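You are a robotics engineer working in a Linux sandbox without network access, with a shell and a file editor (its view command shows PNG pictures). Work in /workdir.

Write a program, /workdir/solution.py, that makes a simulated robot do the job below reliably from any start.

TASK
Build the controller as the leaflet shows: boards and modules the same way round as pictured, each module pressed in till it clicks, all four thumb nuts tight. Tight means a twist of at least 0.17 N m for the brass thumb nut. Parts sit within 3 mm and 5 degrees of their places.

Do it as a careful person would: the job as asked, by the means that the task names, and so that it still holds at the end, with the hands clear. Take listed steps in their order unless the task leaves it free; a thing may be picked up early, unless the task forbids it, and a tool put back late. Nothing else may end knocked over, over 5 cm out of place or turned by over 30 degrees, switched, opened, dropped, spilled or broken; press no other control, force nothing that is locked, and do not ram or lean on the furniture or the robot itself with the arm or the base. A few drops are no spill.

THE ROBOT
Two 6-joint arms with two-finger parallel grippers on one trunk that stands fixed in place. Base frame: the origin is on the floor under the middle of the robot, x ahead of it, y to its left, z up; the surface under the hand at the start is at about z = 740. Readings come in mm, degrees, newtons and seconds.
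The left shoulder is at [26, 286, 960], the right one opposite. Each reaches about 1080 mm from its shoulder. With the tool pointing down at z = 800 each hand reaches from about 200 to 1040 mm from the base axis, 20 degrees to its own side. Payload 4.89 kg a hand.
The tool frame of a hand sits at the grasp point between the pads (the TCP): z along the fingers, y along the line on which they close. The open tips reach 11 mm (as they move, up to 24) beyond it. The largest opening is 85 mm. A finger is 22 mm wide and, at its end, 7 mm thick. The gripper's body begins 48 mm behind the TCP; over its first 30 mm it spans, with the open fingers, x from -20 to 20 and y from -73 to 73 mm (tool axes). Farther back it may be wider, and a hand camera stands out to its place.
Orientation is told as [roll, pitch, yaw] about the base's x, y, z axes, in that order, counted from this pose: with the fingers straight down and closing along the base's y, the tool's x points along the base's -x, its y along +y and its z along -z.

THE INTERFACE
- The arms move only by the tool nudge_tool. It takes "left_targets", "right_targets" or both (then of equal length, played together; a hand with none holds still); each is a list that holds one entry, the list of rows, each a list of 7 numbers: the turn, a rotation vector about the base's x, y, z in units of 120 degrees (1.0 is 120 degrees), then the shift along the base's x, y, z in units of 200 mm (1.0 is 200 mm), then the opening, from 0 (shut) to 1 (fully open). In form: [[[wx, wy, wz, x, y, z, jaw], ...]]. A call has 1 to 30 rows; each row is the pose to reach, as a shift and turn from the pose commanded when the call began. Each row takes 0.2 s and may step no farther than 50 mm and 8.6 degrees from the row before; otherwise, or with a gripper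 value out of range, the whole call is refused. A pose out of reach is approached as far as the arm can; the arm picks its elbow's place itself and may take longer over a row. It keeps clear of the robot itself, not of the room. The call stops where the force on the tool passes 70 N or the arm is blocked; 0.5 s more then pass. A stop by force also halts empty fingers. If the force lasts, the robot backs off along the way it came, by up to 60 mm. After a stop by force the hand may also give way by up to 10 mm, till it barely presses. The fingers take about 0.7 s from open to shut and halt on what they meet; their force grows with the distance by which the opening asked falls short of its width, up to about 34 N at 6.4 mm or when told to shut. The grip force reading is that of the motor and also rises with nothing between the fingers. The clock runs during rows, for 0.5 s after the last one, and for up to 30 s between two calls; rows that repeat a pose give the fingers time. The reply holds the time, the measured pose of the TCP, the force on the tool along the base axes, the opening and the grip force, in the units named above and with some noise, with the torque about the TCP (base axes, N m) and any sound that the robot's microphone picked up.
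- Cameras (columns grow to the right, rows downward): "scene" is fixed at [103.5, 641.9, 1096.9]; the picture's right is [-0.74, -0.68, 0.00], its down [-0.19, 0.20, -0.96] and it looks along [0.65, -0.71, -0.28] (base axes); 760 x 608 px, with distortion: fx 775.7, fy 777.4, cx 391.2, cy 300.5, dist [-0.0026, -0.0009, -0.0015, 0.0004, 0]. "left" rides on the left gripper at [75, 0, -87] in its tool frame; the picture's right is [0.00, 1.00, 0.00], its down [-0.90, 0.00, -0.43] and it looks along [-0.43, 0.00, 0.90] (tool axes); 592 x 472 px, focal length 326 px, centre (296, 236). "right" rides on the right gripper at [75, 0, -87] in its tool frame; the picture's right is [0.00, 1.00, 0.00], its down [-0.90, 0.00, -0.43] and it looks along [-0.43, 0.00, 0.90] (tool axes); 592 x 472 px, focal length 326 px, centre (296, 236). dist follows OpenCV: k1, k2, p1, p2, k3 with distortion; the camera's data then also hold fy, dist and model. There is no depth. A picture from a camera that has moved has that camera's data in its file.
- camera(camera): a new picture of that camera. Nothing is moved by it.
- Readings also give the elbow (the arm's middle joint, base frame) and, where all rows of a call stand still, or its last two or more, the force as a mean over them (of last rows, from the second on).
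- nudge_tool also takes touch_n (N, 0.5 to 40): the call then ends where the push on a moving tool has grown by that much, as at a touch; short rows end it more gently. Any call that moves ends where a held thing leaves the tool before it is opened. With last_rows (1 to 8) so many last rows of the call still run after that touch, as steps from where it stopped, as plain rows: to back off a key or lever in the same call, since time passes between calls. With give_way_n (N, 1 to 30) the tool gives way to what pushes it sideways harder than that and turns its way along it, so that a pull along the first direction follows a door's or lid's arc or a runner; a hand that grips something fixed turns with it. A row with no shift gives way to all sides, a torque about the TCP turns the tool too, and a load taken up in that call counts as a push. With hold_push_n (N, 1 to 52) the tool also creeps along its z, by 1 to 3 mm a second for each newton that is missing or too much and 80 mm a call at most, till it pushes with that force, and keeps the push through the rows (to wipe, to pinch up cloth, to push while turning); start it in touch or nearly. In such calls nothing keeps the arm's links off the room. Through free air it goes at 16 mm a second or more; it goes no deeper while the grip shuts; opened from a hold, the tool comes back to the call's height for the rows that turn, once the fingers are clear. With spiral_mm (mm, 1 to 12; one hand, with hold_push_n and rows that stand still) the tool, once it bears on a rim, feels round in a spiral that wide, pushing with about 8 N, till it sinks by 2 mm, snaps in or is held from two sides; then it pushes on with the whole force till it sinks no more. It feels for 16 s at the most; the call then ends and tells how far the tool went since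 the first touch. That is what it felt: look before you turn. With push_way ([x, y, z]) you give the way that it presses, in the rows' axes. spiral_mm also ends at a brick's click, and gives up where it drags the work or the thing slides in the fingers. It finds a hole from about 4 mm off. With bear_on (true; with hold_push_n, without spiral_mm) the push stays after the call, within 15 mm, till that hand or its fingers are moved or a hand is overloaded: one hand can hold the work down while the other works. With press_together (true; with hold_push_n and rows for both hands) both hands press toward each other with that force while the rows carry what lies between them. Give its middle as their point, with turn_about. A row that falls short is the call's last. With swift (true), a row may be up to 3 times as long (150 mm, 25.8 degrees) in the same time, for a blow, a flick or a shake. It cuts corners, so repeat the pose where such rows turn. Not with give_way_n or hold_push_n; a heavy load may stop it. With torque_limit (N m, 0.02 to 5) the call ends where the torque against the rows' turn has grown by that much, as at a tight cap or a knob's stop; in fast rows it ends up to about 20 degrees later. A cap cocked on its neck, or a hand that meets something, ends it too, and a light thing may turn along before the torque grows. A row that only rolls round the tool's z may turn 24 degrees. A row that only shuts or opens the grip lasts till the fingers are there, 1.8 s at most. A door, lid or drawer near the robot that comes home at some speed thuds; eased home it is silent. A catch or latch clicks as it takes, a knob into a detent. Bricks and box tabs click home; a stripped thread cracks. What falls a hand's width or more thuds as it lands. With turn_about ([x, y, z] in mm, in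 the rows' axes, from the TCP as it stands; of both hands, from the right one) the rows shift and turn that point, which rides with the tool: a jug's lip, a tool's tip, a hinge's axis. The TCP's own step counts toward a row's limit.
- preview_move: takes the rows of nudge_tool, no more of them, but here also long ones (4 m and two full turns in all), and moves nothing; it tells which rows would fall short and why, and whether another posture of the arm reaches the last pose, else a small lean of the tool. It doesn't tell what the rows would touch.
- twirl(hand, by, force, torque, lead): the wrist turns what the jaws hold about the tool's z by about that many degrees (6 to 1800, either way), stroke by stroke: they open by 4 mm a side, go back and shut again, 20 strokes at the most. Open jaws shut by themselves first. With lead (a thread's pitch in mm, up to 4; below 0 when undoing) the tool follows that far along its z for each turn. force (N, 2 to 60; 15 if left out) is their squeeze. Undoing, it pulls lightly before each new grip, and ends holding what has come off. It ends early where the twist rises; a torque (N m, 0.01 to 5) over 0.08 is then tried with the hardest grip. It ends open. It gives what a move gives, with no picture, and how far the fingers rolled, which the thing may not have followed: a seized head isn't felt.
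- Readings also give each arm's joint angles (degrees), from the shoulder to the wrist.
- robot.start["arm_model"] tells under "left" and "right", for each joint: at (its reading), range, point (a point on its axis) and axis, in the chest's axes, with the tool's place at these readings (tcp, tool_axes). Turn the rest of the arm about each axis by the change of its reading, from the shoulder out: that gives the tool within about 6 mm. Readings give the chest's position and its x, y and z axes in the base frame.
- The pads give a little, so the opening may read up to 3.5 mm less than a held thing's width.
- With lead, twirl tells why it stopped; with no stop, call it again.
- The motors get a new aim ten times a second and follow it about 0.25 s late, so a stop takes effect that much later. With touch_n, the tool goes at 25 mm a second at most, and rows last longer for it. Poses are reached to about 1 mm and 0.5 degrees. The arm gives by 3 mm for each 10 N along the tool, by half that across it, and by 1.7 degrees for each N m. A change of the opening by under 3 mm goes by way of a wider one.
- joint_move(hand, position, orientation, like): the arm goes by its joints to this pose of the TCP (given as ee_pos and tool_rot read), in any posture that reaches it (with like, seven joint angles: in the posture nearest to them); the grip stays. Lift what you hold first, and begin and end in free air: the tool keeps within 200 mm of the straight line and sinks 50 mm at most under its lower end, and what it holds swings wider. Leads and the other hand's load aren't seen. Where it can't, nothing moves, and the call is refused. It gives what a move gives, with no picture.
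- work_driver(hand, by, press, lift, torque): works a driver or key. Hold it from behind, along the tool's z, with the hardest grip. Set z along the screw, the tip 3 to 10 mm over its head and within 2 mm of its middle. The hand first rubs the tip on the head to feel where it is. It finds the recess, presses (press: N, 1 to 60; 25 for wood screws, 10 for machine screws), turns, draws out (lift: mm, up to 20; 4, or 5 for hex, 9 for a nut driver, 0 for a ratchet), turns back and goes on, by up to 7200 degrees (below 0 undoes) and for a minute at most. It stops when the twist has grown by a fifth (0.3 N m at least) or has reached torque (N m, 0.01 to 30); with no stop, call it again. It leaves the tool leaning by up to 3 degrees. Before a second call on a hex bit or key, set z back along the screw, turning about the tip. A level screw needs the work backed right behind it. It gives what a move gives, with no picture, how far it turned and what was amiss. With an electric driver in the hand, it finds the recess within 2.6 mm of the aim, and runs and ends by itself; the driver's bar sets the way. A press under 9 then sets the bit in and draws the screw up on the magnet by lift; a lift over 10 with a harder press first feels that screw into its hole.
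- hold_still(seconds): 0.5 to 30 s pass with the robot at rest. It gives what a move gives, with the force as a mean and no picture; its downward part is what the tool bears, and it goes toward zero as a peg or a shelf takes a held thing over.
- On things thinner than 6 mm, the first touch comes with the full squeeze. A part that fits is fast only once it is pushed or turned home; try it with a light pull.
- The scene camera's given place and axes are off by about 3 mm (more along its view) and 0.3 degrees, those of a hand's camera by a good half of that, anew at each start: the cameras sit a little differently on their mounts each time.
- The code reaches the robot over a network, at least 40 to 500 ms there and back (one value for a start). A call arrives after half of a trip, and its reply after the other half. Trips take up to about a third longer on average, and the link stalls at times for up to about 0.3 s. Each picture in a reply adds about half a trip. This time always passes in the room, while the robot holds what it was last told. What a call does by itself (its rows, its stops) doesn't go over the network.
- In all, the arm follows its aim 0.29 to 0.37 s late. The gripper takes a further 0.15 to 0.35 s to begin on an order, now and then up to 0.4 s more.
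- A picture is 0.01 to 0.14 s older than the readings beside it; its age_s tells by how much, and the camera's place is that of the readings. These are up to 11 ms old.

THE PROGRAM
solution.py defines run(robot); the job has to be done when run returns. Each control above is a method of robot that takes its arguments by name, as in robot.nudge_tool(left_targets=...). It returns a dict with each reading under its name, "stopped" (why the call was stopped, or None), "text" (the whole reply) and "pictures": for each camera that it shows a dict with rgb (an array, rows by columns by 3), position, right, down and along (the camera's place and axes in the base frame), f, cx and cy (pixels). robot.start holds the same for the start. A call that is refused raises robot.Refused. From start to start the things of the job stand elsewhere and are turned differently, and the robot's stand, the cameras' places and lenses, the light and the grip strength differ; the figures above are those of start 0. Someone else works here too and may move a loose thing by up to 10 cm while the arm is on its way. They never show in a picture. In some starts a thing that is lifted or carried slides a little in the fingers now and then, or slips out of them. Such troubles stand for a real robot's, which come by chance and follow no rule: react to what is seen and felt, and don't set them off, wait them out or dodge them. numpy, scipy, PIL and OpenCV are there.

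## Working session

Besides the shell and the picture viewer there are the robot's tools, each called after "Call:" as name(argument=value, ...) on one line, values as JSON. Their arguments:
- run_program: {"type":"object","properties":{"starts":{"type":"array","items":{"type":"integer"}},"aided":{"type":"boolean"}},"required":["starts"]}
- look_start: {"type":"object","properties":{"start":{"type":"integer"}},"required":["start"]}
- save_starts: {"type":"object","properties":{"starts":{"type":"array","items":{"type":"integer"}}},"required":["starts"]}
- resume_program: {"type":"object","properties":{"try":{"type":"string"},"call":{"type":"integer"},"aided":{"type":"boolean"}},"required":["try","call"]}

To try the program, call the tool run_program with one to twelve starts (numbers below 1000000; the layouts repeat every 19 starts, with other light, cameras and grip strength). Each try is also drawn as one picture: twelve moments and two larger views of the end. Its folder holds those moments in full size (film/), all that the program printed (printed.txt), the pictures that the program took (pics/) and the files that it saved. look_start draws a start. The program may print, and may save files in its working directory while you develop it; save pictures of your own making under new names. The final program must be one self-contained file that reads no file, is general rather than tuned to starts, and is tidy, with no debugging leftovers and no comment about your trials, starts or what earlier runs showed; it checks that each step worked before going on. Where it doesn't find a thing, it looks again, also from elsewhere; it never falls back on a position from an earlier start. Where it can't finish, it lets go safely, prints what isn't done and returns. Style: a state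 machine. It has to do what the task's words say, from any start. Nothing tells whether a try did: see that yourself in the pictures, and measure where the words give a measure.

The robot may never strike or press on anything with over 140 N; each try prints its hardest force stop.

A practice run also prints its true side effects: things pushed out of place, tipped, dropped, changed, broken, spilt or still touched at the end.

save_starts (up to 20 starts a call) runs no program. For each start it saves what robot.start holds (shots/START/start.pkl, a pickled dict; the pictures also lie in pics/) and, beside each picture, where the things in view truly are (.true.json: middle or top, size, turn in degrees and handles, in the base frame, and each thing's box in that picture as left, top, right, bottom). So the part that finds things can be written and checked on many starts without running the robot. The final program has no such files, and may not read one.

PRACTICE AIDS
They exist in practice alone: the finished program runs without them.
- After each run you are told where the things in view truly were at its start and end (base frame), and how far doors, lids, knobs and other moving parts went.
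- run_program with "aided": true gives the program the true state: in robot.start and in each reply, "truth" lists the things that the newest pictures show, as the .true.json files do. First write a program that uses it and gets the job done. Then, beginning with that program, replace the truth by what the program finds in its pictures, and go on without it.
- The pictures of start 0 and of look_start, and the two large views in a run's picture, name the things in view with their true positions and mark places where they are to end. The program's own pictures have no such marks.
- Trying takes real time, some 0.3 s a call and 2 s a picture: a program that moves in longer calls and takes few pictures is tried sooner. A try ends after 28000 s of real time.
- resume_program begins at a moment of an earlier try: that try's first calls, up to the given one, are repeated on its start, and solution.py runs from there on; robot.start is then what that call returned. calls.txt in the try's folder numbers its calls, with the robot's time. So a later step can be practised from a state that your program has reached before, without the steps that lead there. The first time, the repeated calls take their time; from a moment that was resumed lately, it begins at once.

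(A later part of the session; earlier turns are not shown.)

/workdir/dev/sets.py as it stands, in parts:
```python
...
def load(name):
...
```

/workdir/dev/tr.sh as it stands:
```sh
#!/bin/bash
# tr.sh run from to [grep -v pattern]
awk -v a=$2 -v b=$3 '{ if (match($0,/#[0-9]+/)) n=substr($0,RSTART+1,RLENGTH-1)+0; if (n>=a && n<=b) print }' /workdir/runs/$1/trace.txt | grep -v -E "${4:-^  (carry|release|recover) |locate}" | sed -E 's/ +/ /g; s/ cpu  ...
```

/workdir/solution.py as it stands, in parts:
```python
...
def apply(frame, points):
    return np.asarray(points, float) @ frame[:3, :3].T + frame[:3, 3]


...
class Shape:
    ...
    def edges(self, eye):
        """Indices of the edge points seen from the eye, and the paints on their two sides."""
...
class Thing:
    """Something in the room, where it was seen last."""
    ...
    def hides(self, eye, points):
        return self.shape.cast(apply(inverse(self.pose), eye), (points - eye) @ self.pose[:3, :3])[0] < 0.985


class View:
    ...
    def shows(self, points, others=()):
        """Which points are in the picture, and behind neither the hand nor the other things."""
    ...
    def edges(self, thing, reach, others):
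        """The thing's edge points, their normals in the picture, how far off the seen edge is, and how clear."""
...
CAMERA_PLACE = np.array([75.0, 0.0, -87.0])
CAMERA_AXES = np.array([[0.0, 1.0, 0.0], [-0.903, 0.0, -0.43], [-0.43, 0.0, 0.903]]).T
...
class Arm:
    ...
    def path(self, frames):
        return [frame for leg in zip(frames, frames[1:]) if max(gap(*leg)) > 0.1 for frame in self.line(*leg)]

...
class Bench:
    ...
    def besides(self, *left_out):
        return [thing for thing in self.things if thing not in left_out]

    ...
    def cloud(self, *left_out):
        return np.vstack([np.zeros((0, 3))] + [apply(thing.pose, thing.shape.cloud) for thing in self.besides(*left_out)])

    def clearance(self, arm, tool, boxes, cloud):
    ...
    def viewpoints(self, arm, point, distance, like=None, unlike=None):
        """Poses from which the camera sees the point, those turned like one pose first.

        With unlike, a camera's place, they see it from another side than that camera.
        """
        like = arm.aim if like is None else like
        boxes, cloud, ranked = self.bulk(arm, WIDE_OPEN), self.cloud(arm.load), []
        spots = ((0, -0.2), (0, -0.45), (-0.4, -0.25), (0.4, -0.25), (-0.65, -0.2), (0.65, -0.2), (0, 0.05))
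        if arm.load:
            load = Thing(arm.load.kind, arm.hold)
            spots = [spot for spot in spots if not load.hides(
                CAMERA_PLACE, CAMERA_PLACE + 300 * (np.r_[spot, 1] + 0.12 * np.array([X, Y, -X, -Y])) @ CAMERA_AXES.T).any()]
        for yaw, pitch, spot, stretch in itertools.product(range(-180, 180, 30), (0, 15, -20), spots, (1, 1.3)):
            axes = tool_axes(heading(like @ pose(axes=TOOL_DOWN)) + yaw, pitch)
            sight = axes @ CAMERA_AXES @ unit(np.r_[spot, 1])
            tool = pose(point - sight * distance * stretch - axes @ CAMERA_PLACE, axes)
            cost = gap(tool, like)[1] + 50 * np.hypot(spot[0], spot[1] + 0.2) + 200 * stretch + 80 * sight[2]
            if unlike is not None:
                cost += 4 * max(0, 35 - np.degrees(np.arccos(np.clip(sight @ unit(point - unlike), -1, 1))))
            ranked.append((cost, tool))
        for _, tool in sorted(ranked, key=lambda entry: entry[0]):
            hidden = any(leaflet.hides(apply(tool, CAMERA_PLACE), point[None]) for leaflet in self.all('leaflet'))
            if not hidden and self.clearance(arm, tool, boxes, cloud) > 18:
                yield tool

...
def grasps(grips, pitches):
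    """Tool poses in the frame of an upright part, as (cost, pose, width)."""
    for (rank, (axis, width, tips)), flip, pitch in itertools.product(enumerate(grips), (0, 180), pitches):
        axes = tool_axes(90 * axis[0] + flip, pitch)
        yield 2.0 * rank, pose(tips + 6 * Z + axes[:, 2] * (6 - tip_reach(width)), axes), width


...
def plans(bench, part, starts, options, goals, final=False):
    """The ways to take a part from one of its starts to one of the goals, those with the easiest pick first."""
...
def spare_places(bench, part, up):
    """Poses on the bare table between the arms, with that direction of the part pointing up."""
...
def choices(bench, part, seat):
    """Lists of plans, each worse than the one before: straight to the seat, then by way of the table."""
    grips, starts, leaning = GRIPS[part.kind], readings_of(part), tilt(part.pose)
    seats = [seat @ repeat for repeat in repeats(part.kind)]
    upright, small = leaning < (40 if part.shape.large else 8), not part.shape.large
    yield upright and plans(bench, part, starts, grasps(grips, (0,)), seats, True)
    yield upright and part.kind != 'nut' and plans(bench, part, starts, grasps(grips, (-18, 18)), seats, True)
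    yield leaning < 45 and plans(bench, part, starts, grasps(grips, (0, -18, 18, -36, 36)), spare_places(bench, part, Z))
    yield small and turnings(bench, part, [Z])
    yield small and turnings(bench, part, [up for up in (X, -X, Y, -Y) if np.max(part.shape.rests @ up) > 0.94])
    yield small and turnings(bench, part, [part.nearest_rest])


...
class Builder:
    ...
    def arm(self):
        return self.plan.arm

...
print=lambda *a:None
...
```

```bash
cd /workdir; dev/tr.sh 017_start20 70 400 | head -50;  dev/tr.sh 017_start21 70 400 | head -50
```

```text
 slide_on #74 t=136 height 0.3 F [1. 1.9 -1.]
 #76 nudge_tool stop=touch heard=None F=[1.0, 1.9, -1.0] w=22.0 at=[600.3, 36.9, 794.3] 
 check #79 t=146 off [0.7 -0.9 -0.] err [0.5 1.1 -0.2] yaw -0.2 tilt 0.0/0
DONE 0 power board t=148
 approach #81 t=148 right driver [526.7 -151.5 752.6] h160 t0 w18/32 final=True lean 0 cost 10.0 err [0.7 -0.5 -0.4] yaw -0.4 tilt 0.0/0
 grasp #86 t=157 w 18.3
 hold #98 driver d [0. 0.3 1.9] r 0.0 m 0.65,0.81 before err [-0.5 0.3 2.5] yaw 0.4 tilt 0.5/1 after err [-0.6 -0. 0.6] yaw 0.4 tilt 0.5/1
 press_in #103 t=185 height 7.3 F [-3.06 -1.43 10.09]
 check #107 t=191 off [0.6 -0.1 0.] err [4.5 -1.1 -4.6] yaw -0.7 tilt 0.0/22
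 press_home #108 t=191
 #116 nudge_tool stop=None heard=snap F=[4.2, -2.3, 23.7] w=0.0 at=[567.0, 70.0, 807.7] 
DONE 1 driver t=206
 approach #118 t=206 right driver [862.6 -242.2 752.6] h-37 t0 w18/32 final=True lean 0 cost 9.6 err [0.6 -0.2 -0.4] yaw 0.5 tilt 0.0/0
 grasp #123 t=217 w 18.5
 hold #135 driver d [-0.1 -0.7 -0.9] r -0.6 m 0.62,0.82 before err [0.3 0.2 -0.3] yaw -0.7 tilt 0.2/1 after err [0.1 -0.5 0.6] yaw -0.7 tilt 0.8/1
 press_in #137 t=238 height 5.6 F [0.31 0.6 4.47]
 check #141 t=244 off [1.5 -0.5 0.] err [0.8 -0.5 -5.7] yaw 0.3 tilt 0.0/1
 press_home #142 t=244
 #150 nudge_tool stop=None heard=snap F=[-2.9, -8.3, 26.6] w=0.4 at=[554.3, 28.7, 808.0] 
DONE 2 driver t=260
 approach #152 t=260 right fuse [669.3 -103.3 757.9] h-143 t0 w9/23 final=True lean 0 cost 13.3 err [0.3 -0.3 -0.1] yaw -0.3 tilt 0.0/0
 grasp #156 t=268 w 9.0
 hold #168 fuse d [-0. 0.5 -0.1] r -0.3 m 0.66,0.87 before err [-0. 0.1 0.3] yaw -0.3 tilt 0.4/1 after err [-0.2 -0.4 0.5] yaw -0.3 tilt 0.5/1
 press_in #173 t=293 height 5.5 F [-0.47 -0.44 3.37]
 check #177 t=299 off [0.7 -0.2 0.] err [-2.6 0.3 -5.4] yaw 0.7 tilt 0.0/16
 press_home #178 t=299
 #186 nudge_tool stop=None heard=snap F=[-4.6, 3.7, 23.0] w=0.2 at=[634.0, 0.4, 810.0] 
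DONE 3 fuse t=315
 approach #188 t=315 right relay [843.1 -345.6 757.8] h-16 t0 w21/35 final=True lean 0 cost 7.5 err [0.1 -0.6 -0.2] yaw 0.4 tilt 0.0/0
 grasp #192 t=325 w 21.3
 hold #204 relay d [-0.1 -0.8 -0.4] r -0.4 m 0.86,0.83 before err [0.3 0.3 0.2] yaw -0.3 tilt 0.1/1 after err [0.1 -0.5 0.6] yaw -0.3 tilt 0.4/1
 press_in #209 t=350 height 5.8 F [-1.09 1.38 2.71]
 check #213 t=356 off [0.9 -1.2 0.] err [1.5 -0.8 -6.4] yaw -1.4 tilt 0.0/1
 press_home #214 t=356
 #222 nudge_tool stop=None heard=snap F=[-0.8, -2.1, 23.6] w=0.0 at=[649.0, 38.3, 817.9] 
DONE 4 relay t=372
 finish #224 t=372
END t=375 real 691 left 13 calls 225 mem 240
 slide_on #74 t=132 height 0.5 F [-1.5 0. 1.6]
 #76 nudge_tool stop=touch heard=None F=[-1.5, 0.0, 1.6] w=22.1 at=[698.0, 39.9, 794.6] 
 check #79 t=142 off [-0. 1.1 0.] err [-0.5 -0.3 -0.2] yaw -0.4 tilt 0.0/0
DONE 0 power board t=145
 approach #81 t=145 right driver [473.8 -193.7 754.1] h-89 t2 w18/32 final=True lean 2 cost 10.9 err [-0.2 0.3 1.1] yaw -0.6 tilt 2.3/0
 !! TROUBLE approach #86 the driver is no longer where it was
 approach #87 t=157 right driver [474.4 -193.5 752.6] h-88 t0 w18/32 final=True lean 0 cost 10.9 err [0.4 0.5 -0.4] yaw -0.5 tilt 0.0/0
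 grasp #91 t=165 w 18.1
 hold #103 driver d [-0.1 -0. 0.5] r -0.5 m 0.64,0.81 before err [-0.7 -0.8 -0.3] yaw -0.3 tilt 0.1/1 after err [-0.7 -0.9 -0.7] yaw -0.3 tilt 0.4/1
 press_in #108 t=188 height 5.3 F [-0.49 -1.78 4.14]
 check #112 t=194 off [-0.5 -0.9 0.] err [1.1 1.8 -4.7] yaw -0.3 tilt 0.0/14
 press_home #115 t=196
 #123 nudge_tool stop=None heard=snap F=[8.4, 7.6, 22.0] w=0.2 at=[743.5, 59.7, 808.1] 
DONE 1 driver t=213
 approach #126 t=213 right driver [737.1 -224.2 756.6] h61 t0 w18/32 final=True lean 0 cost 13.3 err [0.1 -0.2 -0.4] yaw -0.3 tilt 0.0/0
 grasp #130 t=219 w 18.4
 hold #142 driver TAKEN d [-0. 0.2 -2.6] r -0.2 m 0.57,0.64 before err [-0.9 -0.7 -0.3] yaw -0.2 tilt 0.2/1 after err [-1. -0.5 2.3] yaw -0.2 tilt 0.4/1
 press_in #147 t=244 height 7.6 F [0.89 -0.54 6.18]
 check #151 t=249 off [1.4 1.7 0.] err [2.1 1.6 -5.6] yaw 0.7 tilt 0.0/0
 press_home #152 t=249
 #160 nudge_tool stop=None heard=snap F=[-8.5, -9.4, 23.6] w=0.0 at=[710.8, 86.0, 808.0] 
DONE 2 driver t=264
 approach #162 t=264 right fuse [658.1 -93.5 757.8] h-178 t0 w29/43 final=True lean 18 cost 18.6 err [0.1 0.5 -0.2] yaw 0.7 tilt 0.0/0
 !! TROUBLE approach #166 the fuse lies otherwise than it seemed
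 approach #167 t=272 right fuse [658.1 -93.9 757.8] h-179 t0 w29/43 final=True lean 18 cost 17.4 err [0.1 0.1 -0.2] yaw 0.2 tilt 0.0/0
 grasp #171 t=278 w 28.9
 hold #183 fuse d [-0.1 0.5 -0.1] r -0.6 m 0.98,0.94 before err [-0.3 -0.2 -0.1] yaw 0.5 tilt 0.3/1 after err [0.1 0.1 -0.] yaw 0.5 tilt 0.9/1
 press_in #188 t=301 height 6.0 F [-0.28 1.06 2.57]
 check #192 t=306 off [1.3 0.2 0.] err [-1.8 -3.7 -5.3] yaw 2.4 tilt 0.0/25
 press_home #193 t=306
 !! TROUBLE press_home #201 the fuse does not click
 look_nearby #203 t=319 lacking {} odd 
 approach #207 t=324 right fuse [652.6 25. 774.9] h-132 t8 w9/23 final=True lean 8 cost 9.7 err [0.6 1. -1.1] yaw 0.5 tilt 7.7/7
 check #211 t=332 off [-0.1 2.3 0.] err [0.3 1.5 -3.3] yaw 3.1 tilt 0.0/7
 press_home #212 t=332
 #215 nudge_tool stop=None heard=snap F=[-3.8, -5.0, 24.3] w=0.2 at=[653.0, 29.0, 810.0] 
DONE 3 fuse t=347
 approach #222 t=347 right relay [546.5 -30.4 757.8] h-88 t0 w21/35 final=True lean 0 cost 8.7 err [0.5 0.6 -0.2] yaw 0.5 tilt 0.0/0
 grasp #226 t=352 w 20.7
 hold #238 relay d [0. 0.5 -0.5] r 0.3 m 0.87,0.87 before err [0.3 0.2 0.] yaw 0.6 tilt 0.3/1 after err [-0.1 0.5 0.5] yaw 0.6 tilt 0.4/1
 press_in #243 t=374 height 5.4 F [0.5 0.03 3.91]
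 check #247 t=380 off [0.9 1.9 0.] err [1.2 2.2 -5.4] yaw 0.4 tilt 0.0/1
 press_home #248 t=380
 #256 nudge_tool stop=None heard=snap F=[-3.7, -2.9, 26.0] w=0.0 at=[684.7, -2.7, 817.7] 
DONE 4 relay t=394
 finish #258 t=394
END t=398 real 742 left 13 calls 259 mem 239
```

```bash
cd /workdir && ./build.sh final && head -30 solution.py && awk 'length>120{print FILENAME": "FNR": "length}' src/*.py && python - <<'E'
import ast,re,collections
s=open('solution.py').read();t=ast.parse(s)
names=collections.Counter(re.findall(r'[A-Za-z_]\w*',s))
for n in ast.walk(t):
    if isinstance(n,(ast.FunctionDef,ast.ClassDef)) and names[n.name]<2: print('unused def',n.name)
    if isinstance(n,ast.Name) and isinstance(n.ctx,ast.Store) and names[n.id]<2: print('unused name',n.id)
    if isinstance(n,ast.Attribute) and isinstance(n.ctx,ast.Store) and names[n.attr]<2: print('unused attr',n.attr)
    if isinstance(n,ast.FunctionDef):
        st={x.id for x in ast.walk(n) if isinstance(x,ast.Name) and isinstance(x.ctx,ast.Store)}|{a.arg for a in n.args.args}
        ld={x.id for x in ast.walk(n) if isinstance(x,ast.Name) and isinstance(x.ctx,ast.Load)}
        if st-ld-{'_','self'}: print(n.name,st-ld)
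E
cat build.sh
```

```text
1747 solution.py
import contextlib
import functools
import itertools

import cv2
import numpy as np
from scipy.spatial import ConvexHull
from scipy.spatial.transform import Rotation

# ---------------------------------------------------------------------------
# Geometry. Lengths are in mm, angles in degrees, poses are 4 x 4 matrices.
# ---------------------------------------------------------------------------

X, Y, Z = np.eye(3)


def unit(v):
    return v / np.maximum(np.linalg.norm(v, axis=-1, keepdims=True), 1e-9)


def wrap(angle, period=360.0):
    return (angle + period / 2) % period - period / 2


def turn(axis, degrees):
    return Rotation.from_rotvec(np.radians(degrees) * np.asarray(axis, float)).as_matrix()


def turn_vector(matrix):
    return np.degrees(Rotation.from_matrix(matrix).as_rotvec())
src/50_bench.py: 131: 122
src/50_bench.py: 200: 125
src/60_plan.py: 130: 121
#!/bin/bash
# build.sh [final] | [STOP]
cd /workdir; cat src/*.py > solution.py
if [ "$1" != final ]; then cat dev/tail.py >> solution.py; [ -n "$1" ] && echo "_STOP=$1" >> solution.py; fi
python -c "import ast;ast.parse(open('solution.py').read())" && wc -l solution.py
```

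```bash
cd /workdir && cat > /tmp/e.py <<'E'
import sys;sys.path.insert(0,'/workdir')
from dev.ed import *
sub('10',"import contextlib\n",'''"""Builds the arm controller as its leaflet shows.

The hand cameras find the parts by their paints and measure them by their edges. A state machine
(Builder, at the end of the file) works through the leaflet's steps:

    survey, calibrate, sweep          find the base, the walls and the parts
    approach, grasp, carry            fetch the next part and hold it over its seat
    press_in | slide_on | start_nut   fit a module, a board or spacer, or a nut
    set_down                          put the part on the table, to grasp it another way
    release, check                    let go, and see that the part sits at its place
    press_home | tighten, tick_off    get the click or the torque, and go on to the next step
    recover, look_nearby              after a setback, free the hand and find the part again
    finish                            let go of what is held and take the hands away
"""

import contextlib
''')
sub('50',"""        return np.vstack([np.zeros((0, 3))] + [apply(thing.pose, thing.shape.cloud) for thing in self.besides(*left_out)])
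""","""        clouds = [apply(thing.pose, thing.shape.cloud) for thing in self.besides(*left_out)]
        return np.vstack([np.zeros((0, 3)), *clouds])
""")
sub('50',"""            load = Thing(arm.load.kind, arm.hold)
            spots = [spot for spot in spots if not load.hides(
                CAMERA_PLACE, CAMERA_PLACE + 300 * (np.r_[spot, 1] + 0.12 * np.array([X, Y, -X, -Y])) @ CAMERA_AXES.T).any()]
""","""            load, around = Thing(arm.load.kind, arm.hold), 0.12 * np.array([X, Y, -X, -Y])
            spots = [spot for spot in spots if not load.hides(
                CAMERA_PLACE, CAMERA_PLACE + 300 * (np.r_[spot, 1] + around) @ CAMERA_AXES.T).any()]
""")
sub('60',"""    yield leaning < 45 and plans(bench, part, starts, grasps(grips, (0, -18, 18, -36, 36)), spare_places(bench, part, Z))
""","""    yield leaning < 45 and plans(bench, part, starts, grasps(grips, (0, -18, 18, -36, 36)),
                                 spare_places(bench, part, Z))
""")
E
python /tmp/e.py; ./build.sh final; cp solution.py /workdir/dev/final_v1.py
```

```text
1764 solution.py
```

Call:
run_program(starts=[1011,1012,1016,1017,1018,1019,1020,1023,1024,1025,1007,1009])

```text
start 1011: the program ran to its end; ended at 2013 s after 828 calls; force stops 0; side effects: none; picture: runs/018_start1011/film.png
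truly, at the start (base frame, mm): controller base middle [768.0, 40.0, 775.0], turned -90.0 degrees; power board middle [653.0, 286.0, 769.0], turned -155.0 degrees; logic board middle [823.0, 346.0, 765.0], turned -75.0 degrees; long red spacer middle [934.0, -203.0, 746.0], turned -94.0 degrees; long red spacer middle [654.0, 37.0, 763.0], turned -62.0 degrees; long red spacer middle [645.0, -316.0, 763.0], turned -110.0 degrees; long red spacer middle [879.0, 36.0, 763.0], turned 95.0 degrees; motor driver module middle [616.0, -225.0, 753.0], turned 158.0 degrees; motor driver module middle [656.0, -375.0, 753.0], turned -61.0 degrees; plug-in relay middle [561.0, -152.0, 758.0], turned -70.0 degrees; blade fuse middle [1031.0, -181.0, 754.0], turned 45.0 degrees; processor module middle [1027.0, -255.0, 750.0], turned 112.0 degrees; radio module middle [894.0, 85.0, 750.0], turned 130.0 degrees; terminal plug middle [637.0, -16.0, 752.0], turned -71.0 degrees; terminal plug middle [724.0, -189.0, 756.0], turned 107.0 degrees; brass thumb nut middle [515.0, -160.0, 746.0], turned -24.0 degrees
truly, at the end (base frame, mm): controller base middle [764.0, 43.0, 775.0], turned -91.0 degrees; power board middle [765.0, 43.0, 771.0], turned -91.0 degrees; logic board middle [762.0, 43.0, 814.0], turned -91.0 degrees; long red spacer middle [724.0, 116.0, 780.0], turned -34.0 degrees; long red spacer middle [722.0, -28.0, 780.0], turned -86.0 degrees; long red spacer middle [805.0, -30.0, 780.0], turned 84.0 degrees; motor driver module middle [745.0, 85.0, 772.0], turned -91.0 degrees; blade fuse middle [741.0, 0.0, 773.0], turned -91.0 degrees; processor module middle [765.0, 82.0, 817.0], turned -91.0 degrees; radio module middle [766.0, 4.0, 816.0], turned -91.0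 degrees; terminal plug middle [802.0, 24.0, 819.0], turned -91.0 degrees; terminal plug middle [803.0, 62.0, 819.0], turned -91.0 degrees; brass thumb nut middle [808.0, 114.0, 811.0], turned 66.0 degrees; brass thumb nut middle [805.0, -30.0, 811.0], turned -176.0 degrees; brass thumb nut middle [724.0, 116.0, 811.0], turned -82.0 degrees; brass thumb nut middle [721.0, -28.0, 811.0], turned 58.0 degrees
Setback in approach: the nut lies otherwise than it seemed
Setback in start_nut: the nut did not take the thread
Setback in carry: stopped in row 7 (right hand): the held thing left the tool; the commanded pose is now the measured one
Setback in approach: the nut lies otherwise than it seemed
Setback in approach: the nut is no longer where it was
The controller is built.

start 1012: the program ran to its end; ended at 2488 s after 977 calls; force stops 0; side effects: none; picture: runs/018_start1012/film.png
truly, at the start (base frame, mm): controller base middle [768.0, 40.0, 775.0], turned -90.0 degrees; power board middle [649.0, 274.0, 768.0], turned -127.0 degrees; logic board middle [817.0, 330.0, 764.0], turned -83.0 degrees; long red spacer middle [625.0, -197.0, 746.0], turned -95.0 degrees; long red spacer middle [735.0, -332.0, 763.0], turned -70.0 degrees; long red spacer middle [920.0, -27.0, 763.0], turned -10.0 degrees; long red spacer middle [758.0, -270.0, 767.0], turned 69.0 degrees; motor driver module middle [652.0, -26.0, 753.0], turned -165.0 degrees; motor driver module middle [888.0, 65.0, 753.0], turned -67.0 degrees; plug-in relay middle [857.0, -222.0, 762.0], turned 41.0 degrees; blade fuse middle [611.0, 85.0, 754.0], turned 4.0 degrees; processor module middle [527.0, -120.0, 750.0], turned 93.0 degrees; radio module middle [889.0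, -121.0, 754.0], turned 177.0 degrees; terminal plug middle [781.0, -183.0, 756.0], turned 180.0 degrees; terminal plug middle [901.0, 10.0, 752.0], turned -131.0 degrees; brass thumb nut middle [564.0, -26.0, 746.0], turned 150.0 degrees
truly, at the end (base frame, mm): controller base middle [762.0, 46.0, 775.0], turned -83.0 degrees; power board middle [762.0, 47.0, 771.0], turned -83.0 degrees; logic board middle [760.0, 46.0, 814.0], turned -83.0 degrees; long red spacer middle [712.0, 113.0, 780.0], turned -141.0 degrees; long red spacer middle [730.0, -31.0, 780.0], turned -31.0 degrees; motor driver module middle [736.0, 85.0, 772.0], turned -83.0 degrees; processor module middle [757.0, 85.0, 817.0], turned -83.0 degrees; radio module middle [770.0, 8.0, 816.0], turned -82.0 degrees; terminal plug middle [798.0, 70.0, 819.0], turned -83.0 degrees; terminal plug middle [802.0, 32.0, 819.0], turned -83.0 degrees; brass thumb nut middle [796.0, 123.0, 811.0], turned -130.0 degrees; brass thumb nut middle [813.0, -20.0, 811.0], turned 19.0 degrees; brass thumb nut middle [729.0, -30.0, 811.0], turned 71.0 degrees; brass thumb nut middle [712.0, 113.0, 811.0], turned -64.0 degrees
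Setback in approach: the spacer lies otherwise than it seemed
Setback in tighten: the nut does not get tight
Setback in tighten: the nut does not get tight
Setback in tighten: the nut does not get tight
Setback in tighten: the nut does not get tight
Setback in tighten: the nut does not get tight
Setback in tighten: the nut does not get tight
Setback in tighten: the nut does not get tight
Setback in tighten: the nut does not get tight
Setback in tighten: the nut does not get tight
Setback in tighten: the nut does not get tight
The controller is built.

start 1016: the program ran to its end; ended at 1938 s after 691 calls; force stops 0; side effects: none; picture: runs/018_start1016/film.png
truly, at the start (base frame, mm): controller base middle [566.0, 19.0, 775.0], turned -1.0 degrees; power board middle [632.0, 356.0, 770.0], turned -2.0 degrees; logic board middle [785.0, 305.0, 765.0], turned -88.0 degrees; long red spacer middle [506.0, -178.0, 763.0], turned -166.0 degrees; long red spacer middle [722.0, 43.0, 763.0], turned -35.0 degrees; long red spacer middle [823.0, -29.0, 763.0], turned 131.0 degrees; long red spacer middle [481.0, -307.0, 763.0], turned 169.0 degrees; motor driver module middle [732.0, -361.0, 753.0], turned 122.0 degrees; motor driver module middle [804.0, 93.0, 753.0], turned -65.0 degrees; plug-in relay middle [640.0, -365.0, 758.0], turned 152.0 degrees; blade fuse middle [766.0, -63.0, 754.0], turned -120.0 degrees; processor module middle [672.0, -265.0, 754.0], turned -33.0 degrees; radio module middle [847.0, 23.0, 750.0], turned 71.0 degrees; terminal plug middle [803.0, -147.0, 756.0], turned -105.0 degrees; terminal plug middle [550.0, -216.0, 752.0], turned 59.0 degrees; brass thumb nut middle [935.0, -265.0, 746.0], turned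 147.0 degrees
truly, at the end (base frame, mm): controller base middle [559.0, 22.0, 775.0], turned -2.0 degrees; power board middle [559.0, 22.0, 771.0], turned -2.0 degrees; logic board middle [559.0, 19.0, 814.0], turned -2.0 degrees; long red spacer middle [630.0, -23.0, 780.0], turned -68.0 degrees; long red spacer middle [489.0, 66.0, 780.0], turned 64.0 degrees; long red spacer middle [486.0, -18.0, 780.0], turned 180.0 degrees; motor driver module middle [517.0, 3.0, 772.0], turned -2.0 degrees; blade fuse middle [602.0, -2.0, 773.0], turned -2.0 degrees; processor module middle [521.0, 22.0, 817.0], turned -2.0 degrees; radio module middle [599.0, 22.0, 816.0], turned -2.0 degrees; terminal plug middle [580.0, 59.0, 819.0], turned -2.0 degrees; terminal plug middle [542.0, 60.0, 819.0], turned -2.0 degrees; brass thumb nut middle [486.0, -17.0, 811.0], turned -140.0 degrees; brass thumb nut middle [488.0, 67.0, 811.0], turned -60.0 degrees; brass thumb nut middle [632.0, 62.0, 811.0], turned 39.0 degrees; brass thumb nut middle [630.0, -22.0, 811.0], turned -84.0 degrees
Setback in approach: the spacer lies otherwise than it seemed
Setback in approach: the nut is no longer where it was
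Setback in carry: stopped in row 1 (right hand): the held thing left the tool; the commanded pose is now the measured one
The controller is built.

start 1017: the program ran to its end; ended at 1476 s after 654 calls; force stops 0; side effects: none; picture: runs/018_start1017/film.png
truly, at the start (base frame, mm): controller base middle [668.0, 40.0, 775.0], turned -90.0 degrees; power board middle [546.0, 338.0, 769.0], turned 25.0 degrees; logic board middle [720.0, 289.0, 765.0], turned -100.0 degrees; long red spacer middle [803.0, 33.0, 763.0], turned 128.0 degrees; long red spacer middle [504.0, -1.0, 763.0], turned -77.0 degrees; long red spacer middle [871.0, -252.0, 763.0], turned -3.0 degrees; long red spacer middle [493.0, -287.0, 763.0], turned 124.0 degrees; motor driver module middle [450.0, -224.0, 753.0], turned 107.0 degrees; motor driver module middle [602.0, -348.0, 753.0], turned 1.0 degrees; plug-in relay middle [598.0, -207.0, 762.0], turned 52.0 degrees; blade fuse middle [692.0, -111.0, 758.0], turned -91.0 degrees; processor module middle [613.0, -90.0, 754.0], turned 74.0 degrees; radio module middle [533.0, -362.0, 750.0], turned 172.0 degrees; terminal plug middle [470.0, -149.0, 752.0], turned 61.0 degrees; terminal plug middle [667.0, -340.0, 752.0], turned -101.0 degrees; brass thumb nut middle [545.0, -1.0, 746.0], turned 47.0 degrees
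truly, at the end (base frame, mm): controller base middle [667.0, 40.0, 775.0], turned -89.0 degrees; power board middle [667.0, 41.0, 771.0], turned -89.0 degrees; logic board middle [665.0, 40.0, 814.0], turned -89.0 degrees; long red spacer middle [710.0, -31.0, 780.0], turned -134.0 degrees; long red spacer middle [624.0, 112.0, 780.0], turned -47.0 degrees; long red spacer middle [627.0, -32.0, 780.0], turned 149.0 degrees; motor driver module middle [645.0, 83.0, 772.0], turned -89.0 degrees; plug-in relay middle [686.0, -2.0, 777.0], turned -90.0 degrees; blade fuse middle [644.0, -3.0, 773.0], turned -89.0 degrees; processor module middle [667.0, 79.0, 817.0], turned -90.0 degrees; radio module middle [671.0, 1.0, 816.0], turned -89.0 degrees; terminal plug middle [706.0, 60.0, 819.0], turned -89.0 degrees; terminal plug middle [706.0, 21.0, 819.0], turned -89.0 degrees; brass thumb nut middle [710.0, -31.0, 811.0], turned 124.0 degrees; brass thumb nut middle [709.0, 113.0, 811.0], turned 93.0 degrees; brass thumb nut middle [626.0, -32.0, 811.0], turned -58.0 degrees
Setback in approach: the driver is no longer where it was
The controller is built.

start 1018: the program ran to its end; ended at 1513 s after 658 calls; force stops 0; side effects: none; picture: runs/018_start1018/film.png
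truly, at the start (base frame, mm): controller base middle [618.0, 1.0, 775.0], turned 90.0 degrees; power board middle [562.0, 194.0, 770.0], turned -89.0 degrees; logic board middle [757.0, 316.0, 762.0], turned 77.0 degrees; long red spacer middle [814.0, -15.0, 763.0], turned 77.0 degrees; long red spacer middle [903.0, -314.0, 763.0], turned -155.0 degrees; long red spacer middle [582.0, -295.0, 767.0], turned 178.0 degrees; long red spacer middle [862.0, -268.0, 763.0], turned 117.0 degrees; motor driver module middle [508.0, -258.0, 753.0], turned -149.0 degrees; motor driver module middle [892.0, -379.0, 753.0], turned -67.0 degrees; plug-in relay middle [737.0, -213.0, 762.0], turned 14.0 degrees; blade fuse middle [780.0, -103.0, 754.0], turned 92.0 degrees; processor module middle [656.0, -424.0, 750.0], turned 32.0 degrees; radio module middle [386.0, -217.0, 750.0], turned -75.0 degrees; terminal plug middle [756.0, -452.0, 752.0], turned -91.0 degrees; terminal plug middle [729.0, -40.0, 752.0], turned 1.0 degrees; brass thumb nut middle [627.0, -186.0, 750.0], turned -159.0 degrees
truly, at the end (base frame, mm): controller base middle [611.0, 0.0, 775.0], turned 90.0 degrees; power board middle [611.0, 0.0, 771.0], turned 90.0 degrees; logic board middle [614.0, 0.0, 814.0], turned 90.0 degrees; long red spacer middle [569.0, 72.0, 780.0], turned 151.0 degrees; long red spacer middle [653.0, -72.0, 780.0], turned -122.0 degrees; long red spacer middle [569.0, -72.0, 780.0], turned 147.0 degrees; long red spacer middle [654.0, 72.0, 780.0], turned 92.0 degrees; motor driver module middle [590.0, -42.0, 772.0], turned 90.0 degrees; motor driver module middle [632.0, -42.0, 772.0], turned 90.0 degrees; plug-in relay middle [592.0, 43.0, 777.0], turned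 90.0 degrees; processor module middle [612.0, -39.0, 817.0], turned 90.0 degrees; radio module middle [610.0, 39.0, 816.0], turned 89.0 degrees; terminal plug middle [574.0, 19.0, 819.0], turned 90.0 degrees; terminal plug middle [574.0, -19.0, 819.0], turned 90.0 degrees; brass thumb nut middle [654.0, 72.0, 811.0], turned -78.0 degrees; brass thumb nut middle [570.0, 73.0, 811.0], turned 96.0 degrees
Setback in approach: the spacer lies otherwise than it seemed
The controller is built.

start 1019: the program ran to its end; ended at 1708 s after 649 calls; force stops 0; side effects: none; picture: runs/018_start1019/film.png
truly, at the start (base frame, mm): controller base middle [607.0, -17.0, 775.0], turned -100.0 degrees; power board middle [554.0, 287.0, 770.0], turned -95.0 degrees; logic board middle [700.0, 294.0, 765.0], turned -94.0 degrees; long red spacer middle [719.0, 22.0, 763.0], turned 98.0 degrees; long red spacer middle [499.0, -118.0, 763.0], turned 1.0 degrees; long red spacer middle [576.0, -350.0, 767.0], turned 116.0 degrees; long red spacer middle [832.0, -238.0, 763.0], turned 118.0 degrees; motor driver module middle [860.0, -393.0, 753.0], turned -159.0 degrees; motor driver module middle [515.0, -202.0, 757.0], turned 87.0 degrees; plug-in relay middle [496.0, -72.0, 758.0], turned 169.0 degrees; blade fuse middle [495.0, -397.0, 754.0], turned -14.0 degrees; processor module middle [408.0, -199.0, 750.0], turned 112.0 degrees; radio module middle [737.0, -114.0, 750.0], turned 48.0 degrees; terminal plug middle [569.0, -421.0, 752.0], turned -93.0 degrees; terminal plug middle [747.0, -46.0, 752.0], turned -8.0 degrees; brass thumb nut middle [495.0, 65.0, 746.0], turned 61.0 degrees
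truly, at the end (base frame, mm): controller base middle [603.0, -16.0, 775.0], turned -100.0 degrees; power board middle [602.0, -17.0, 771.0], turned -100.0 degrees; logic board middle [601.0, -16.0, 814.0], turned -100.0 degrees; long red spacer middle [632.0, -94.0, 780.0], turned -162.0 degrees; long red spacer middle [550.0, -80.0, 780.0], turned 81.0 degrees; long red spacer middle [574.0, 62.0, 780.0], turned 77.0 degrees; plug-in relay middle [614.0, -62.0, 777.0], turned -100.0 degrees; processor module middle [609.0, 22.0, 817.0], turned -100.0 degrees; radio module middle [599.0, -55.0, 816.0], turned -100.0 degrees; terminal plug middle [638.0, -42.0, 819.0], turned -100.0 degrees; terminal plug middle [644.0, -4.0, 819.0], turned -100.0 degrees; brass thumb nut middle [656.0, 48.0, 811.0], turned 132.0 degrees; brass thumb nut middle [632.0, -94.0, 811.0], turned 141.0 degrees; brass thumb nut middle [550.0, -80.0, 811.0], turned 91.0 degrees; brass thumb nut middle [573.0, 62.0, 811.0], turned 147.0 degrees; board tray middle [625.0, 271.0, 747.0], turned -85.0 degrees
The controller is built.

start 1020: the program ran to its end; ended at 2185 s after 749 calls; force stops 0; side effects: none; picture: runs/018_start1020/film.png
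truly, at the start (base frame, mm): controller base middle [711.0, 58.0, 775.0], turned -11.0 degrees; power board middle [546.0, 305.0, 768.0], turned 146.0 degrees; logic board middle [748.0, 289.0, 765.0], turned -86.0 degrees; long red spacer middle [906.0, -257.0, 763.0], turned 159.0 degrees; long red spacer middle [791.0, -377.0, 763.0], turned -63.0 degrees; long red spacer middle [865.0, -212.0, 763.0], turned -61.0 degrees; long red spacer middle [742.0, -373.0, 763.0], turned -38.0 degrees; motor driver module middle [608.0, -172.0, 757.0], turned -33.0 degrees; motor driver module middle [675.0, -273.0, 757.0], turned -25.0 degrees; plug-in relay middle [615.0, -330.0, 758.0], turned -65.0 degrees; blade fuse middle [510.0, 100.0, 754.0], turned 58.0 degrees; processor module middle [758.0, -190.0, 754.0], turned 93.0 degrees; radio module middle [503.0, -159.0, 750.0], turned -137.0 degrees; terminal plug middle [441.0, -14.0, 752.0], turned 107.0 degrees; terminal plug middle [756.0, -231.0, 756.0], turned -114.0 degrees; brass thumb nut middle [728.0, -329.0, 746.0], turned 7.0 degrees
truly, at the end (base frame, mm): controller base middle [709.0, 58.0, 775.0], turned -11.0 degrees; power board middle [708.0, 58.0, 771.0], turned -11.0 degrees; logic board middle [707.0, 55.0, 814.0], turned -11.0 degrees; long red spacer middle [629.0, 30.0, 780.0], turned -128.0 degrees; long red spacer middle [646.0, 113.0, 780.0], turned -74.0 degrees; motor driver module middle [663.0, 46.0, 772.0], turned -11.0 degrees; blade fuse middle [746.0, 27.0, 773.0], turned -11.0 degrees; processor module middle [670.0, 65.0, 817.0], turned -11.0 degrees; radio module middle [747.0, 52.0, 816.0], turned -11.0 degrees; terminal plug middle [697.0, 99.0, 819.0], turned -11.0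 degrees; terminal plug middle [734.0, 91.0, 819.0], turned -11.0 degrees; brass thumb nut middle [771.0, 3.0, 811.0], turned 43.0 degrees; brass thumb nut middle [630.0, 31.0, 811.0], turned -143.0 degrees; brass thumb nut middle [646.0, 113.0, 811.0], turned -126.0 degrees; brass thumb nut middle [787.0, 85.0, 811.0], turned -114.0 degrees; board tray middle [685.0, 285.0, 747.0], turned -86.0 degrees
Setback in carry: stopped in row 9 (left hand): the held thing left the tool; the commanded pose is now the measured one
Setback in approach: the nut lies otherwise than it seemed
Setback in carry: stopped in row 1 (right hand): the held thing left the tool; the commanded pose is now the measured one
Setback in carry: stopped in row 1 (right hand): the held thing left the tool; the commanded pose is now the measured one
Setback in approach: the processor lies otherwise than it seemed
The controller is built.

start 1023: the program ran to its end; ended at 1583 s after 713 calls; force stops 0; side effects: none; picture: runs/018_start1023/film.png
truly, at the start (base frame, mm): controller base middle [708.0, 62.0, 775.0], turned 6.0 degrees; power board middle [542.0, 362.0, 768.0], turned 79.0 degrees; logic board middle [684.0, 365.0, 765.0], turned 95.0 degrees; long red spacer middle [444.0, -194.0, 763.0], turned -134.0 degrees; long red spacer middle [960.0, -207.0, 763.0], turned -12.0 degrees; long red spacer middle [862.0, -183.0, 763.0], turned 61.0 degrees; long red spacer middle [543.0, -312.0, 763.0], turned 73.0 degrees; motor driver module middle [438.0, -34.0, 753.0], turned 109.0 degrees; motor driver module middle [621.0, -363.0, 753.0], turned 121.0 degrees; plug-in relay middle [613.0, -261.0, 762.0], turned 165.0 degrees; blade fuse middle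 [528.0, 2.0, 754.0], turned -97.0 degrees; processor module middle [595.0, -66.0, 752.0], turned -169.0 degrees; radio module middle [828.0, -367.0, 750.0], turned 20.0 degrees; terminal plug middle [750.0, -252.0, 756.0], turned -84.0 degrees; terminal plug middle [551.0, 107.0, 752.0], turned 51.0 degrees; brass thumb nut middle [436.0, -291.0, 746.0], turned -176.0 degrees
truly, at the end (base frame, mm): controller base middle [706.0, 61.0, 775.0], turned 5.0 degrees; power board middle [706.0, 61.0, 771.0], turned 5.0 degrees; logic board middle [706.0, 59.0, 814.0], turned 5.0 degrees; long red spacer middle [630.0, 97.0, 780.0], turned 161.0 degrees; long red spacer middle [637.0, 13.0, 780.0], turned -60.0 degrees; long red spacer middle [774.0, 109.0, 780.0], turned 134.0 degrees; motor driver module middle [662.0, 78.0, 772.0], turned 5.0 degrees; motor driver module middle [666.0, 37.0, 772.0], turned 5.0 degrees; plug-in relay middle [747.0, 84.0, 777.0], turned 5.0 degrees; blade fuse middle [751.0, 42.0, 773.0], turned 5.0 degrees; processor module middle [667.0, 57.0, 817.0], turned 5.0 degrees; radio module middle [745.0, 67.0, 816.0], turned 5.0 degrees; terminal plug middle [684.0, 98.0, 819.0], turned 5.0 degrees; terminal plug middle [722.0, 101.0, 819.0], turned 5.0 degrees; brass thumb nut middle [630.0, 96.0, 811.0], turned -22.0 degrees; brass thumb nut middle [781.0, 25.0, 811.0], turned -66.0 degrees
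Setback in approach: the spacer lies otherwise than it seemed
Setback in carry: stopped in row 1 (right hand): the held thing left the tool; the commanded pose is now the measured one
Setback in start_nut: stopped in row 5 (right hand): the held thing left the tool; the commanded pose is now the measured one
The controller is built.

start 1024: the program ran to its end; ended at 1797 s after 781 calls; force stops 0; side effects: none; picture: runs/018_start1024/film.png
truly, at the start (base frame, mm): controller base middle [668.0, 33.0, 775.0], turned -89.0 degrees; power board middle [553.0, 260.0, 770.0], turned 61.0 degrees; logic board middle [722.0, 372.0, 765.0], turned -78.0 degrees; long red spacer middle [503.0, -209.0, 763.0], turned -115.0 degrees; long red spacer middle [599.0, -204.0, 767.0], turned -138.0 degrees; long red spacer middle [481.0, -14.0, 763.0], turned -110.0 degrees; long red spacer middle [671.0, -422.0, 763.0], turned -79.0 degrees; motor driver module middle [785.0, -16.0, 753.0], turned -67.0 degrees; motor driver module middle [709.0, -373.0, 753.0], turned 42.0 degrees; plug-in relay middle [459.0, -168.0, 758.0], turned -102.0 degrees; blade fuse middle [818.0, -343.0, 754.0], turned 29.0 degrees; processor module middle [829.0, -192.0, 749.0], turned -10.0 degrees; radio module middle [600.0, -136.0, 754.0], turned 83.0 degrees; terminal plug middle [569.0, 20.0, 752.0], turned -24.0 degrees; terminal plug middle [556.0, 80.0, 752.0], turned -98.0 degrees; brass thumb nut middle [785.0, 125.0, 746.0], turned -170.0 degrees
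truly, at the end (base frame, mm): controller base middle [665.0, 35.0, 775.0], turned -89.0 degrees; power board middle [665.0, 35.0, 771.0], turned -88.0 degrees; logic board middle [662.0, 36.0, 814.0], turned -88.0 degrees; long red spacer middle [625.0, -37.0, 780.0], turned -86.0 degrees; long red spacer middle [705.0, 108.0, 780.0], turned -30.0 degrees; long red spacer middle [621.0, 106.0, 780.0], turned -85.0 degrees; motor driver module middle [643.0, 76.0, 772.0], turned -88.0 degrees; motor driver module middle [685.0, 78.0, 772.0], turned -88.0 degrees; plug-in relay middle [686.0, -7.0, 777.0], turned -88.0 degrees; blade fuse middle [644.0, -8.0, 773.0], turned -88.0 degrees; processor module middle [664.0, 75.0, 817.0], turned -89.0 degrees; radio module middle [668.0, -3.0, 816.0], turned -89.0 degrees; terminal plug middle [704.0, 18.0, 819.0], turned -89.0 degrees; terminal plug middle [703.0, 56.0, 819.0], turned -89.0 degrees; brass thumb nut middle [706.0, 108.0, 811.0], turned -80.0 degrees; brass thumb nut middle [709.0, -36.0, 811.0], turned 60.0 degrees
Setback in grasp: the fingers did not shut on the driver
Setback in approach: the driver is no longer where it was
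Setback in approach: no hand can get at the processor
Setback in approach: no hand can get at the processor
Setback in approach: the processor is no longer where it was
Setback in approach: the processor is no longer where it was
Setback in approach: no hand can get at the processor
The controller is built.

start 1025: the program ran to its end; ended at 1550 s after 665 calls; force stops 0; side effects: none; picture: runs/018_start1025/film.png
truly, at the start (base frame, mm): controller base middle [706.0, -3.0, 775.0], turned -95.0 degrees; power board middle [617.0, 308.0, 770.0], turned 138.0 degrees; logic board middle [778.0, 259.0, 765.0], turned -92.0 degrees; long red spacer middle [817.0, -352.0, 767.0], turned 139.0 degrees; long red spacer middle [534.0, -63.0, 763.0], turned -166.0 degrees; long red spacer middle [514.0, 1.0, 763.0], turned 148.0 degrees; long red spacer middle [847.0, -2.0, 763.0], turned -73.0 degrees; motor driver module middle [922.0, -309.0, 753.0], turned -65.0 degrees; motor driver module middle [900.0, -383.0, 753.0], turned 84.0 degrees; plug-in relay middle [655.0, -437.0, 758.0], turned 178.0 degrees; blade fuse middle [598.0, -23.0, 754.0], turned 164.0 degrees; processor module middle [637.0, -315.0, 754.0], turned -156.0 degrees; radio module middle [785.0, -314.0, 754.0], turned 75.0 degrees; terminal plug middle [684.0, -179.0, 756.0], turned 83.0 degrees; terminal plug middle [596.0, 51.0, 752.0], turned 31.0 degrees; brass thumb nut middle [758.0, -424.0, 746.0], turned 171.0 degrees
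truly, at the end (base frame, mm): controller base middle [706.0, -4.0, 775.0], turned -96.0 degrees; power board middle [706.0, -5.0, 771.0], turned -96.0 degrees; logic board middle [703.0, -4.0, 814.0], turned -96.0 degrees; long red spacer middle [672.0, 72.0, 780.0], turned 143.0 degrees; long red spacer middle [657.0, -72.0, 780.0], turned -156.0 degrees; long red spacer middle [740.0, -80.0, 780.0], turned -95.0 degrees; motor driver module middle [690.0, 39.0, 772.0], turned -95.0 degrees; blade fuse middle [679.0, -45.0, 773.0], turned -96.0 degrees; processor module middle [710.0, 35.0, 817.0], turned -96.0 degrees; radio module middle [705.0, -43.0, 816.0], turned -96.0 degrees; terminal plug middle [746.0, 11.0, 819.0], turned -95.0 degrees; terminal plug middle [742.0, -27.0, 819.0], turned -96.0 degrees; brass thumb nut middle [740.0, -80.0, 811.0], turned -88.0 degrees; brass thumb nut middle [657.0, -72.0, 811.0], turned 34.0 degrees; brass thumb nut middle [755.0, 63.0, 811.0], turned 43.0 degrees; brass thumb nut middle [671.0, 72.0, 811.0], turned -122.0 degrees
Setback in approach: the nut lies otherwise than it seemed
Setback in approach: the nut lies otherwise than it seemed
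The controller is built.

start 1007: the program ran to its end; ended at 2273 s after 936 calls; force stops 0; side effects: none; picture: runs/018_start1007/film.png
truly, at the start (base frame, mm): controller base middle [668.0, 40.0, 775.0], turned -90.0 degrees; power board middle [502.0, 157.0, 756.0], turned -67.0 degrees; logic board middle [742.0, 298.0, 765.0], turned -90.0 degrees; long red spacer middle [488.0, -163.0, 763.0], turned 134.0 degrees; long red spacer middle [766.0, -390.0, 763.0], turned 168.0 degrees; long red spacer middle [737.0, -138.0, 767.0], turned -17.0 degrees; long red spacer middle [652.0, -74.0, 763.0], turned 26.0 degrees; motor driver module middle [652.0, -379.0, 753.0], turned 146.0 degrees; motor driver module middle [888.0, -289.0, 753.0], turned 116.0 degrees; plug-in relay middle [884.0, -227.0, 758.0], turned 25.0 degrees; blade fuse middle [603.0, -133.0, 758.0], turned 29.0 degrees; processor module middle [467.0, -40.0, 750.0], turned 51.0 degrees; radio module middle [778.0, -106.0, 754.0], turned -80.0 degrees; terminal plug middle [792.0, 115.0, 752.0], turned 30.0 degrees; terminal plug middle [797.0, 3.0, 752.0], turned -171.0 degrees; brass thumb nut middle [554.0, -353.0, 746.0], turned -163.0 degrees
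truly, at the end (base frame, mm): controller base middle [663.0, 39.0, 775.0], turned -93.0 degrees; power board middle [662.0, 39.0, 771.0], turned -93.0 degrees; logic board middle [659.0, 38.0, 814.0], turned -93.0 degrees; long red spacer middle [701.0, -36.0, 780.0], turned 80.0 degrees; long red spacer middle [616.0, -31.0, 780.0], turned -152.0 degrees; long red spacer middle [624.0, 112.0, 780.0], turned -34.0 degrees; motor driver module middle [643.0, 82.0, 772.0], turned -93.0 degrees; plug-in relay middle [679.0, -5.0, 777.0], turned -93.0 degrees; blade fuse middle [637.0, -3.0, 773.0], turned -93.0 degrees; processor module middle [467.0, -40.0, 750.0], turned 51.0 degrees; radio module middle [778.0, -106.0, 754.0], turned -80.0 degrees; terminal plug middle [792.0, 115.0, 752.0], turned 30.0 degrees; terminal plug middle [797.0, 3.0, 752.0], turned -171.0 degrees; brass thumb nut middle [617.0, -31.0, 811.0], turned -91.0 degrees; brass thumb nut middle [708.0, 108.0, 811.0], turned 92.0 degrees; brass thumb nut middle [701.0, -36.0, 811.0], turned -175.0 degrees
Setback in tighten: the nut does not get tight
Setback in tighten: the nut does not get tight
Setback in tighten: the nut does not get tight
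Setback in tighten: the nut does not get tight
Setback in tighten: the nut does not get tight
Setback in tighten: the nut does not get tight
Setback in tighten: the nut does not get tight
Setback in tighten: the nut does not get tight
Setback in tighten: the nut does not get tight
Setback in tighten: the nut does not get tight
Setback in tighten: the nut does not get tight
Setback in tighten: the nut does not get tight
Setback in tighten: the nut does not get tight
Not done: nut, nut, radio, processor, plug, plug

start 1009: the program ran to its end; ended at 1652 s after 664 calls; force stops 0; side effects: none; picture: runs/018_start1009/film.png
truly, at the start (base frame, mm): controller base middle [698.0, 39.0, 775.0], turned -132.0 degrees; power board middle [553.0, 312.0, 768.0], turned -58.0 degrees; logic board middle [750.0, 273.0, 765.0], turned -88.0 degrees; long red spacer middle [546.0, -130.0, 763.0], turned -130.0 degrees; long red spacer middle [863.0, -282.0, 763.0], turned 176.0 degrees; long red spacer middle [610.0, -414.0, 763.0], turned 146.0 degrees; long red spacer middle [737.0, -171.0, 767.0], turned -168.0 degrees; motor driver module middle [737.0, -224.0, 757.0], turned 61.0 degrees; motor driver module middle [474.0, -194.0, 753.0], turned -88.0 degrees; plug-in relay middle [546.0, -31.0, 758.0], turned -88.0 degrees; blade fuse middle [658.0, -94.0, 758.0], turned -179.0 degrees; processor module middle [577.0, -284.0, 754.0], turned -57.0 degrees; radio module middle [504.0, -83.0, 750.0], turned 109.0 degrees; terminal plug middle [679.0, -131.0, 756.0], turned 94.0 degrees; terminal plug middle [594.0, -231.0, 756.0], turned -135.0 degrees; brass thumb nut middle [493.0, -7.0, 746.0], turned 82.0 degrees
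truly, at the end (base frame, mm): controller base middle [695.0, 39.0, 775.0], turned -132.0 degrees; power board middle [695.0, 40.0, 771.0], turned -133.0 degrees; logic board middle [693.0, 40.0, 814.0], turned -133.0 degrees; long red spacer middle [615.0, 14.0, 780.0], turned 168.0 degrees; long red spacer middle [713.0, 120.0, 780.0], turned 166.0 degrees; long red spacer middle [677.0, -42.0, 780.0], turned -134.0 degrees; motor driver module middle [708.0, 85.0, 772.0], turned -133.0 degrees; plug-in relay middle [680.0, -5.0, 777.0], turned -132.0 degrees; blade fuse middle [649.0, 24.0, 773.0], turned -133.0 degrees; processor module middle [721.0, 67.0, 817.0], turned -133.0 degrees; radio module middle [670.0, 9.0, 816.0], turned -132.0 degrees; terminal plug middle [710.0, -1.0, 819.0], turned -132.0 degrees; terminal plug middle [736.0, 27.0, 819.0], turned -132.0 degrees; brass thumb nut middle [775.0, 64.0, 811.0], turned 124.0 degrees; brass thumb nut middle [615.0, 14.0, 811.0], turned 79.0 degrees; brass thumb nut middle [713.0, 121.0, 811.0], turned -136.0 degrees
Setback in grasp: the fingers did not shut on the power board
Setback in approach: the power board is no longer where it was
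Setback in carry: stopped in row 8 (left hand): the held thing left the tool; the commanded pose is now the measured one
The controller is built.
```

```bash
cd /workdir; for d in runs/018_*; do echo "$d: $(cat $d/printed.txt | tr '\n' '|' | sed 's/Setback in //g' | cut -c1-600)"; done; ls runs/018_start1011; head -5 runs/018_start1011/calls.txt
```

```text
runs/018_start1007: tighten: the nut does not get tight|tighten: the nut does not get tight|tighten: the nut does not get tight|tighten: the nut does not get tight|tighten: the nut does not get tight|tighten: the nut does not get tight|tighten: the nut does not get tight|tighten: the nut does not get tight|tighten: the nut does not get tight|tighten: the nut does not get tight|tighten: the nut does not get tight|tighten: the nut does not get tight|tighten: the nut does not get tight|Not done: nut, nut, radio, processor, plug, plug|
runs/018_start1009: grasp: the fingers did not shut on the power board|approach: the power board is no longer where it was|carry: stopped in row 8 (left hand): the held thing left the tool; the commanded pose is now the measured one|The controller is built.|
runs/018_start1011: approach: the nut lies otherwise than it seemed|start_nut: the nut did not take the thread|carry: stopped in row 7 (right hand): the held thing left the tool; the commanded pose is now the measured one|approach: the nut lies otherwise than it seemed|approach: the nut is no longer where it was|The controller is built.|
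runs/018_start1012: approach: the spacer lies otherwise than it seemed|tighten: the nut does not get tight|tighten: the nut does not get tight|tighten: the nut does not get tight|tighten: the nut does not get tight|tighten: the nut does not get tight|tighten: the nut does not get tight|tighten: the nut does not get tight|tighten: the nut does not get tight|tighten: the nut does not get tight|tighten: the nut does not get tight|The controller is built.|
runs/018_start1016: approach: the spacer lies otherwise than it seemed|approach: the nut is no longer where it was|carry: stopped in row 1 (right hand): the held thing left the tool; the commanded pose is now the measured one|The controller is built.|
runs/018_start1017: approach: the driver is no longer where it was|The controller is built.|
runs/018_start1018: approach: the spacer lies otherwise than it seemed|The controller is built.|
runs/018_start1019: The controller is built.|
runs/018_start1020: carry: stopped in row 9 (left hand): the held thing left the tool; the commanded pose is now the measured one|approach: the nut lies otherwise than it seemed|carry: stopped in row 1 (right hand): the held thing left the tool; the commanded pose is now the measured one|carry: stopped in row 1 (right hand): the held thing left the tool; the commanded pose is now the measured one|approach: the processor lies otherwise than it seemed|The controller is built.|
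runs/018_start1023: approach: the spacer lies otherwise than it seemed|carry: stopped in row 1 (right hand): the held thing left the tool; the commanded pose is now the measured one|start_nut: stopped in row 5 (right hand): the held thing left the tool; the commanded pose is now the measured one|The controller is built.|
runs/018_start1024: grasp: the fingers did not shut on the driver|approach: the driver is no longer where it was|approach: no hand can get at the processor|approach: no hand can get at the processor|approach: the processor is no longer where it was|approach: the processor is no longer where it was|approach: no hand can get at the processor|The controller is built.|
runs/018_start1025: approach: the nut lies otherwise than it seemed|approach: the nut lies otherwise than it seemed|The controller is built.|
calls.txt
film
film.png
pics
printed.txt
solution.py
1 1.3 s nudge_tool
2 1.4 s camera
3 3.2 s nudge_tool
4 3.3 s camera
5 5.1 s nudge_tool
```

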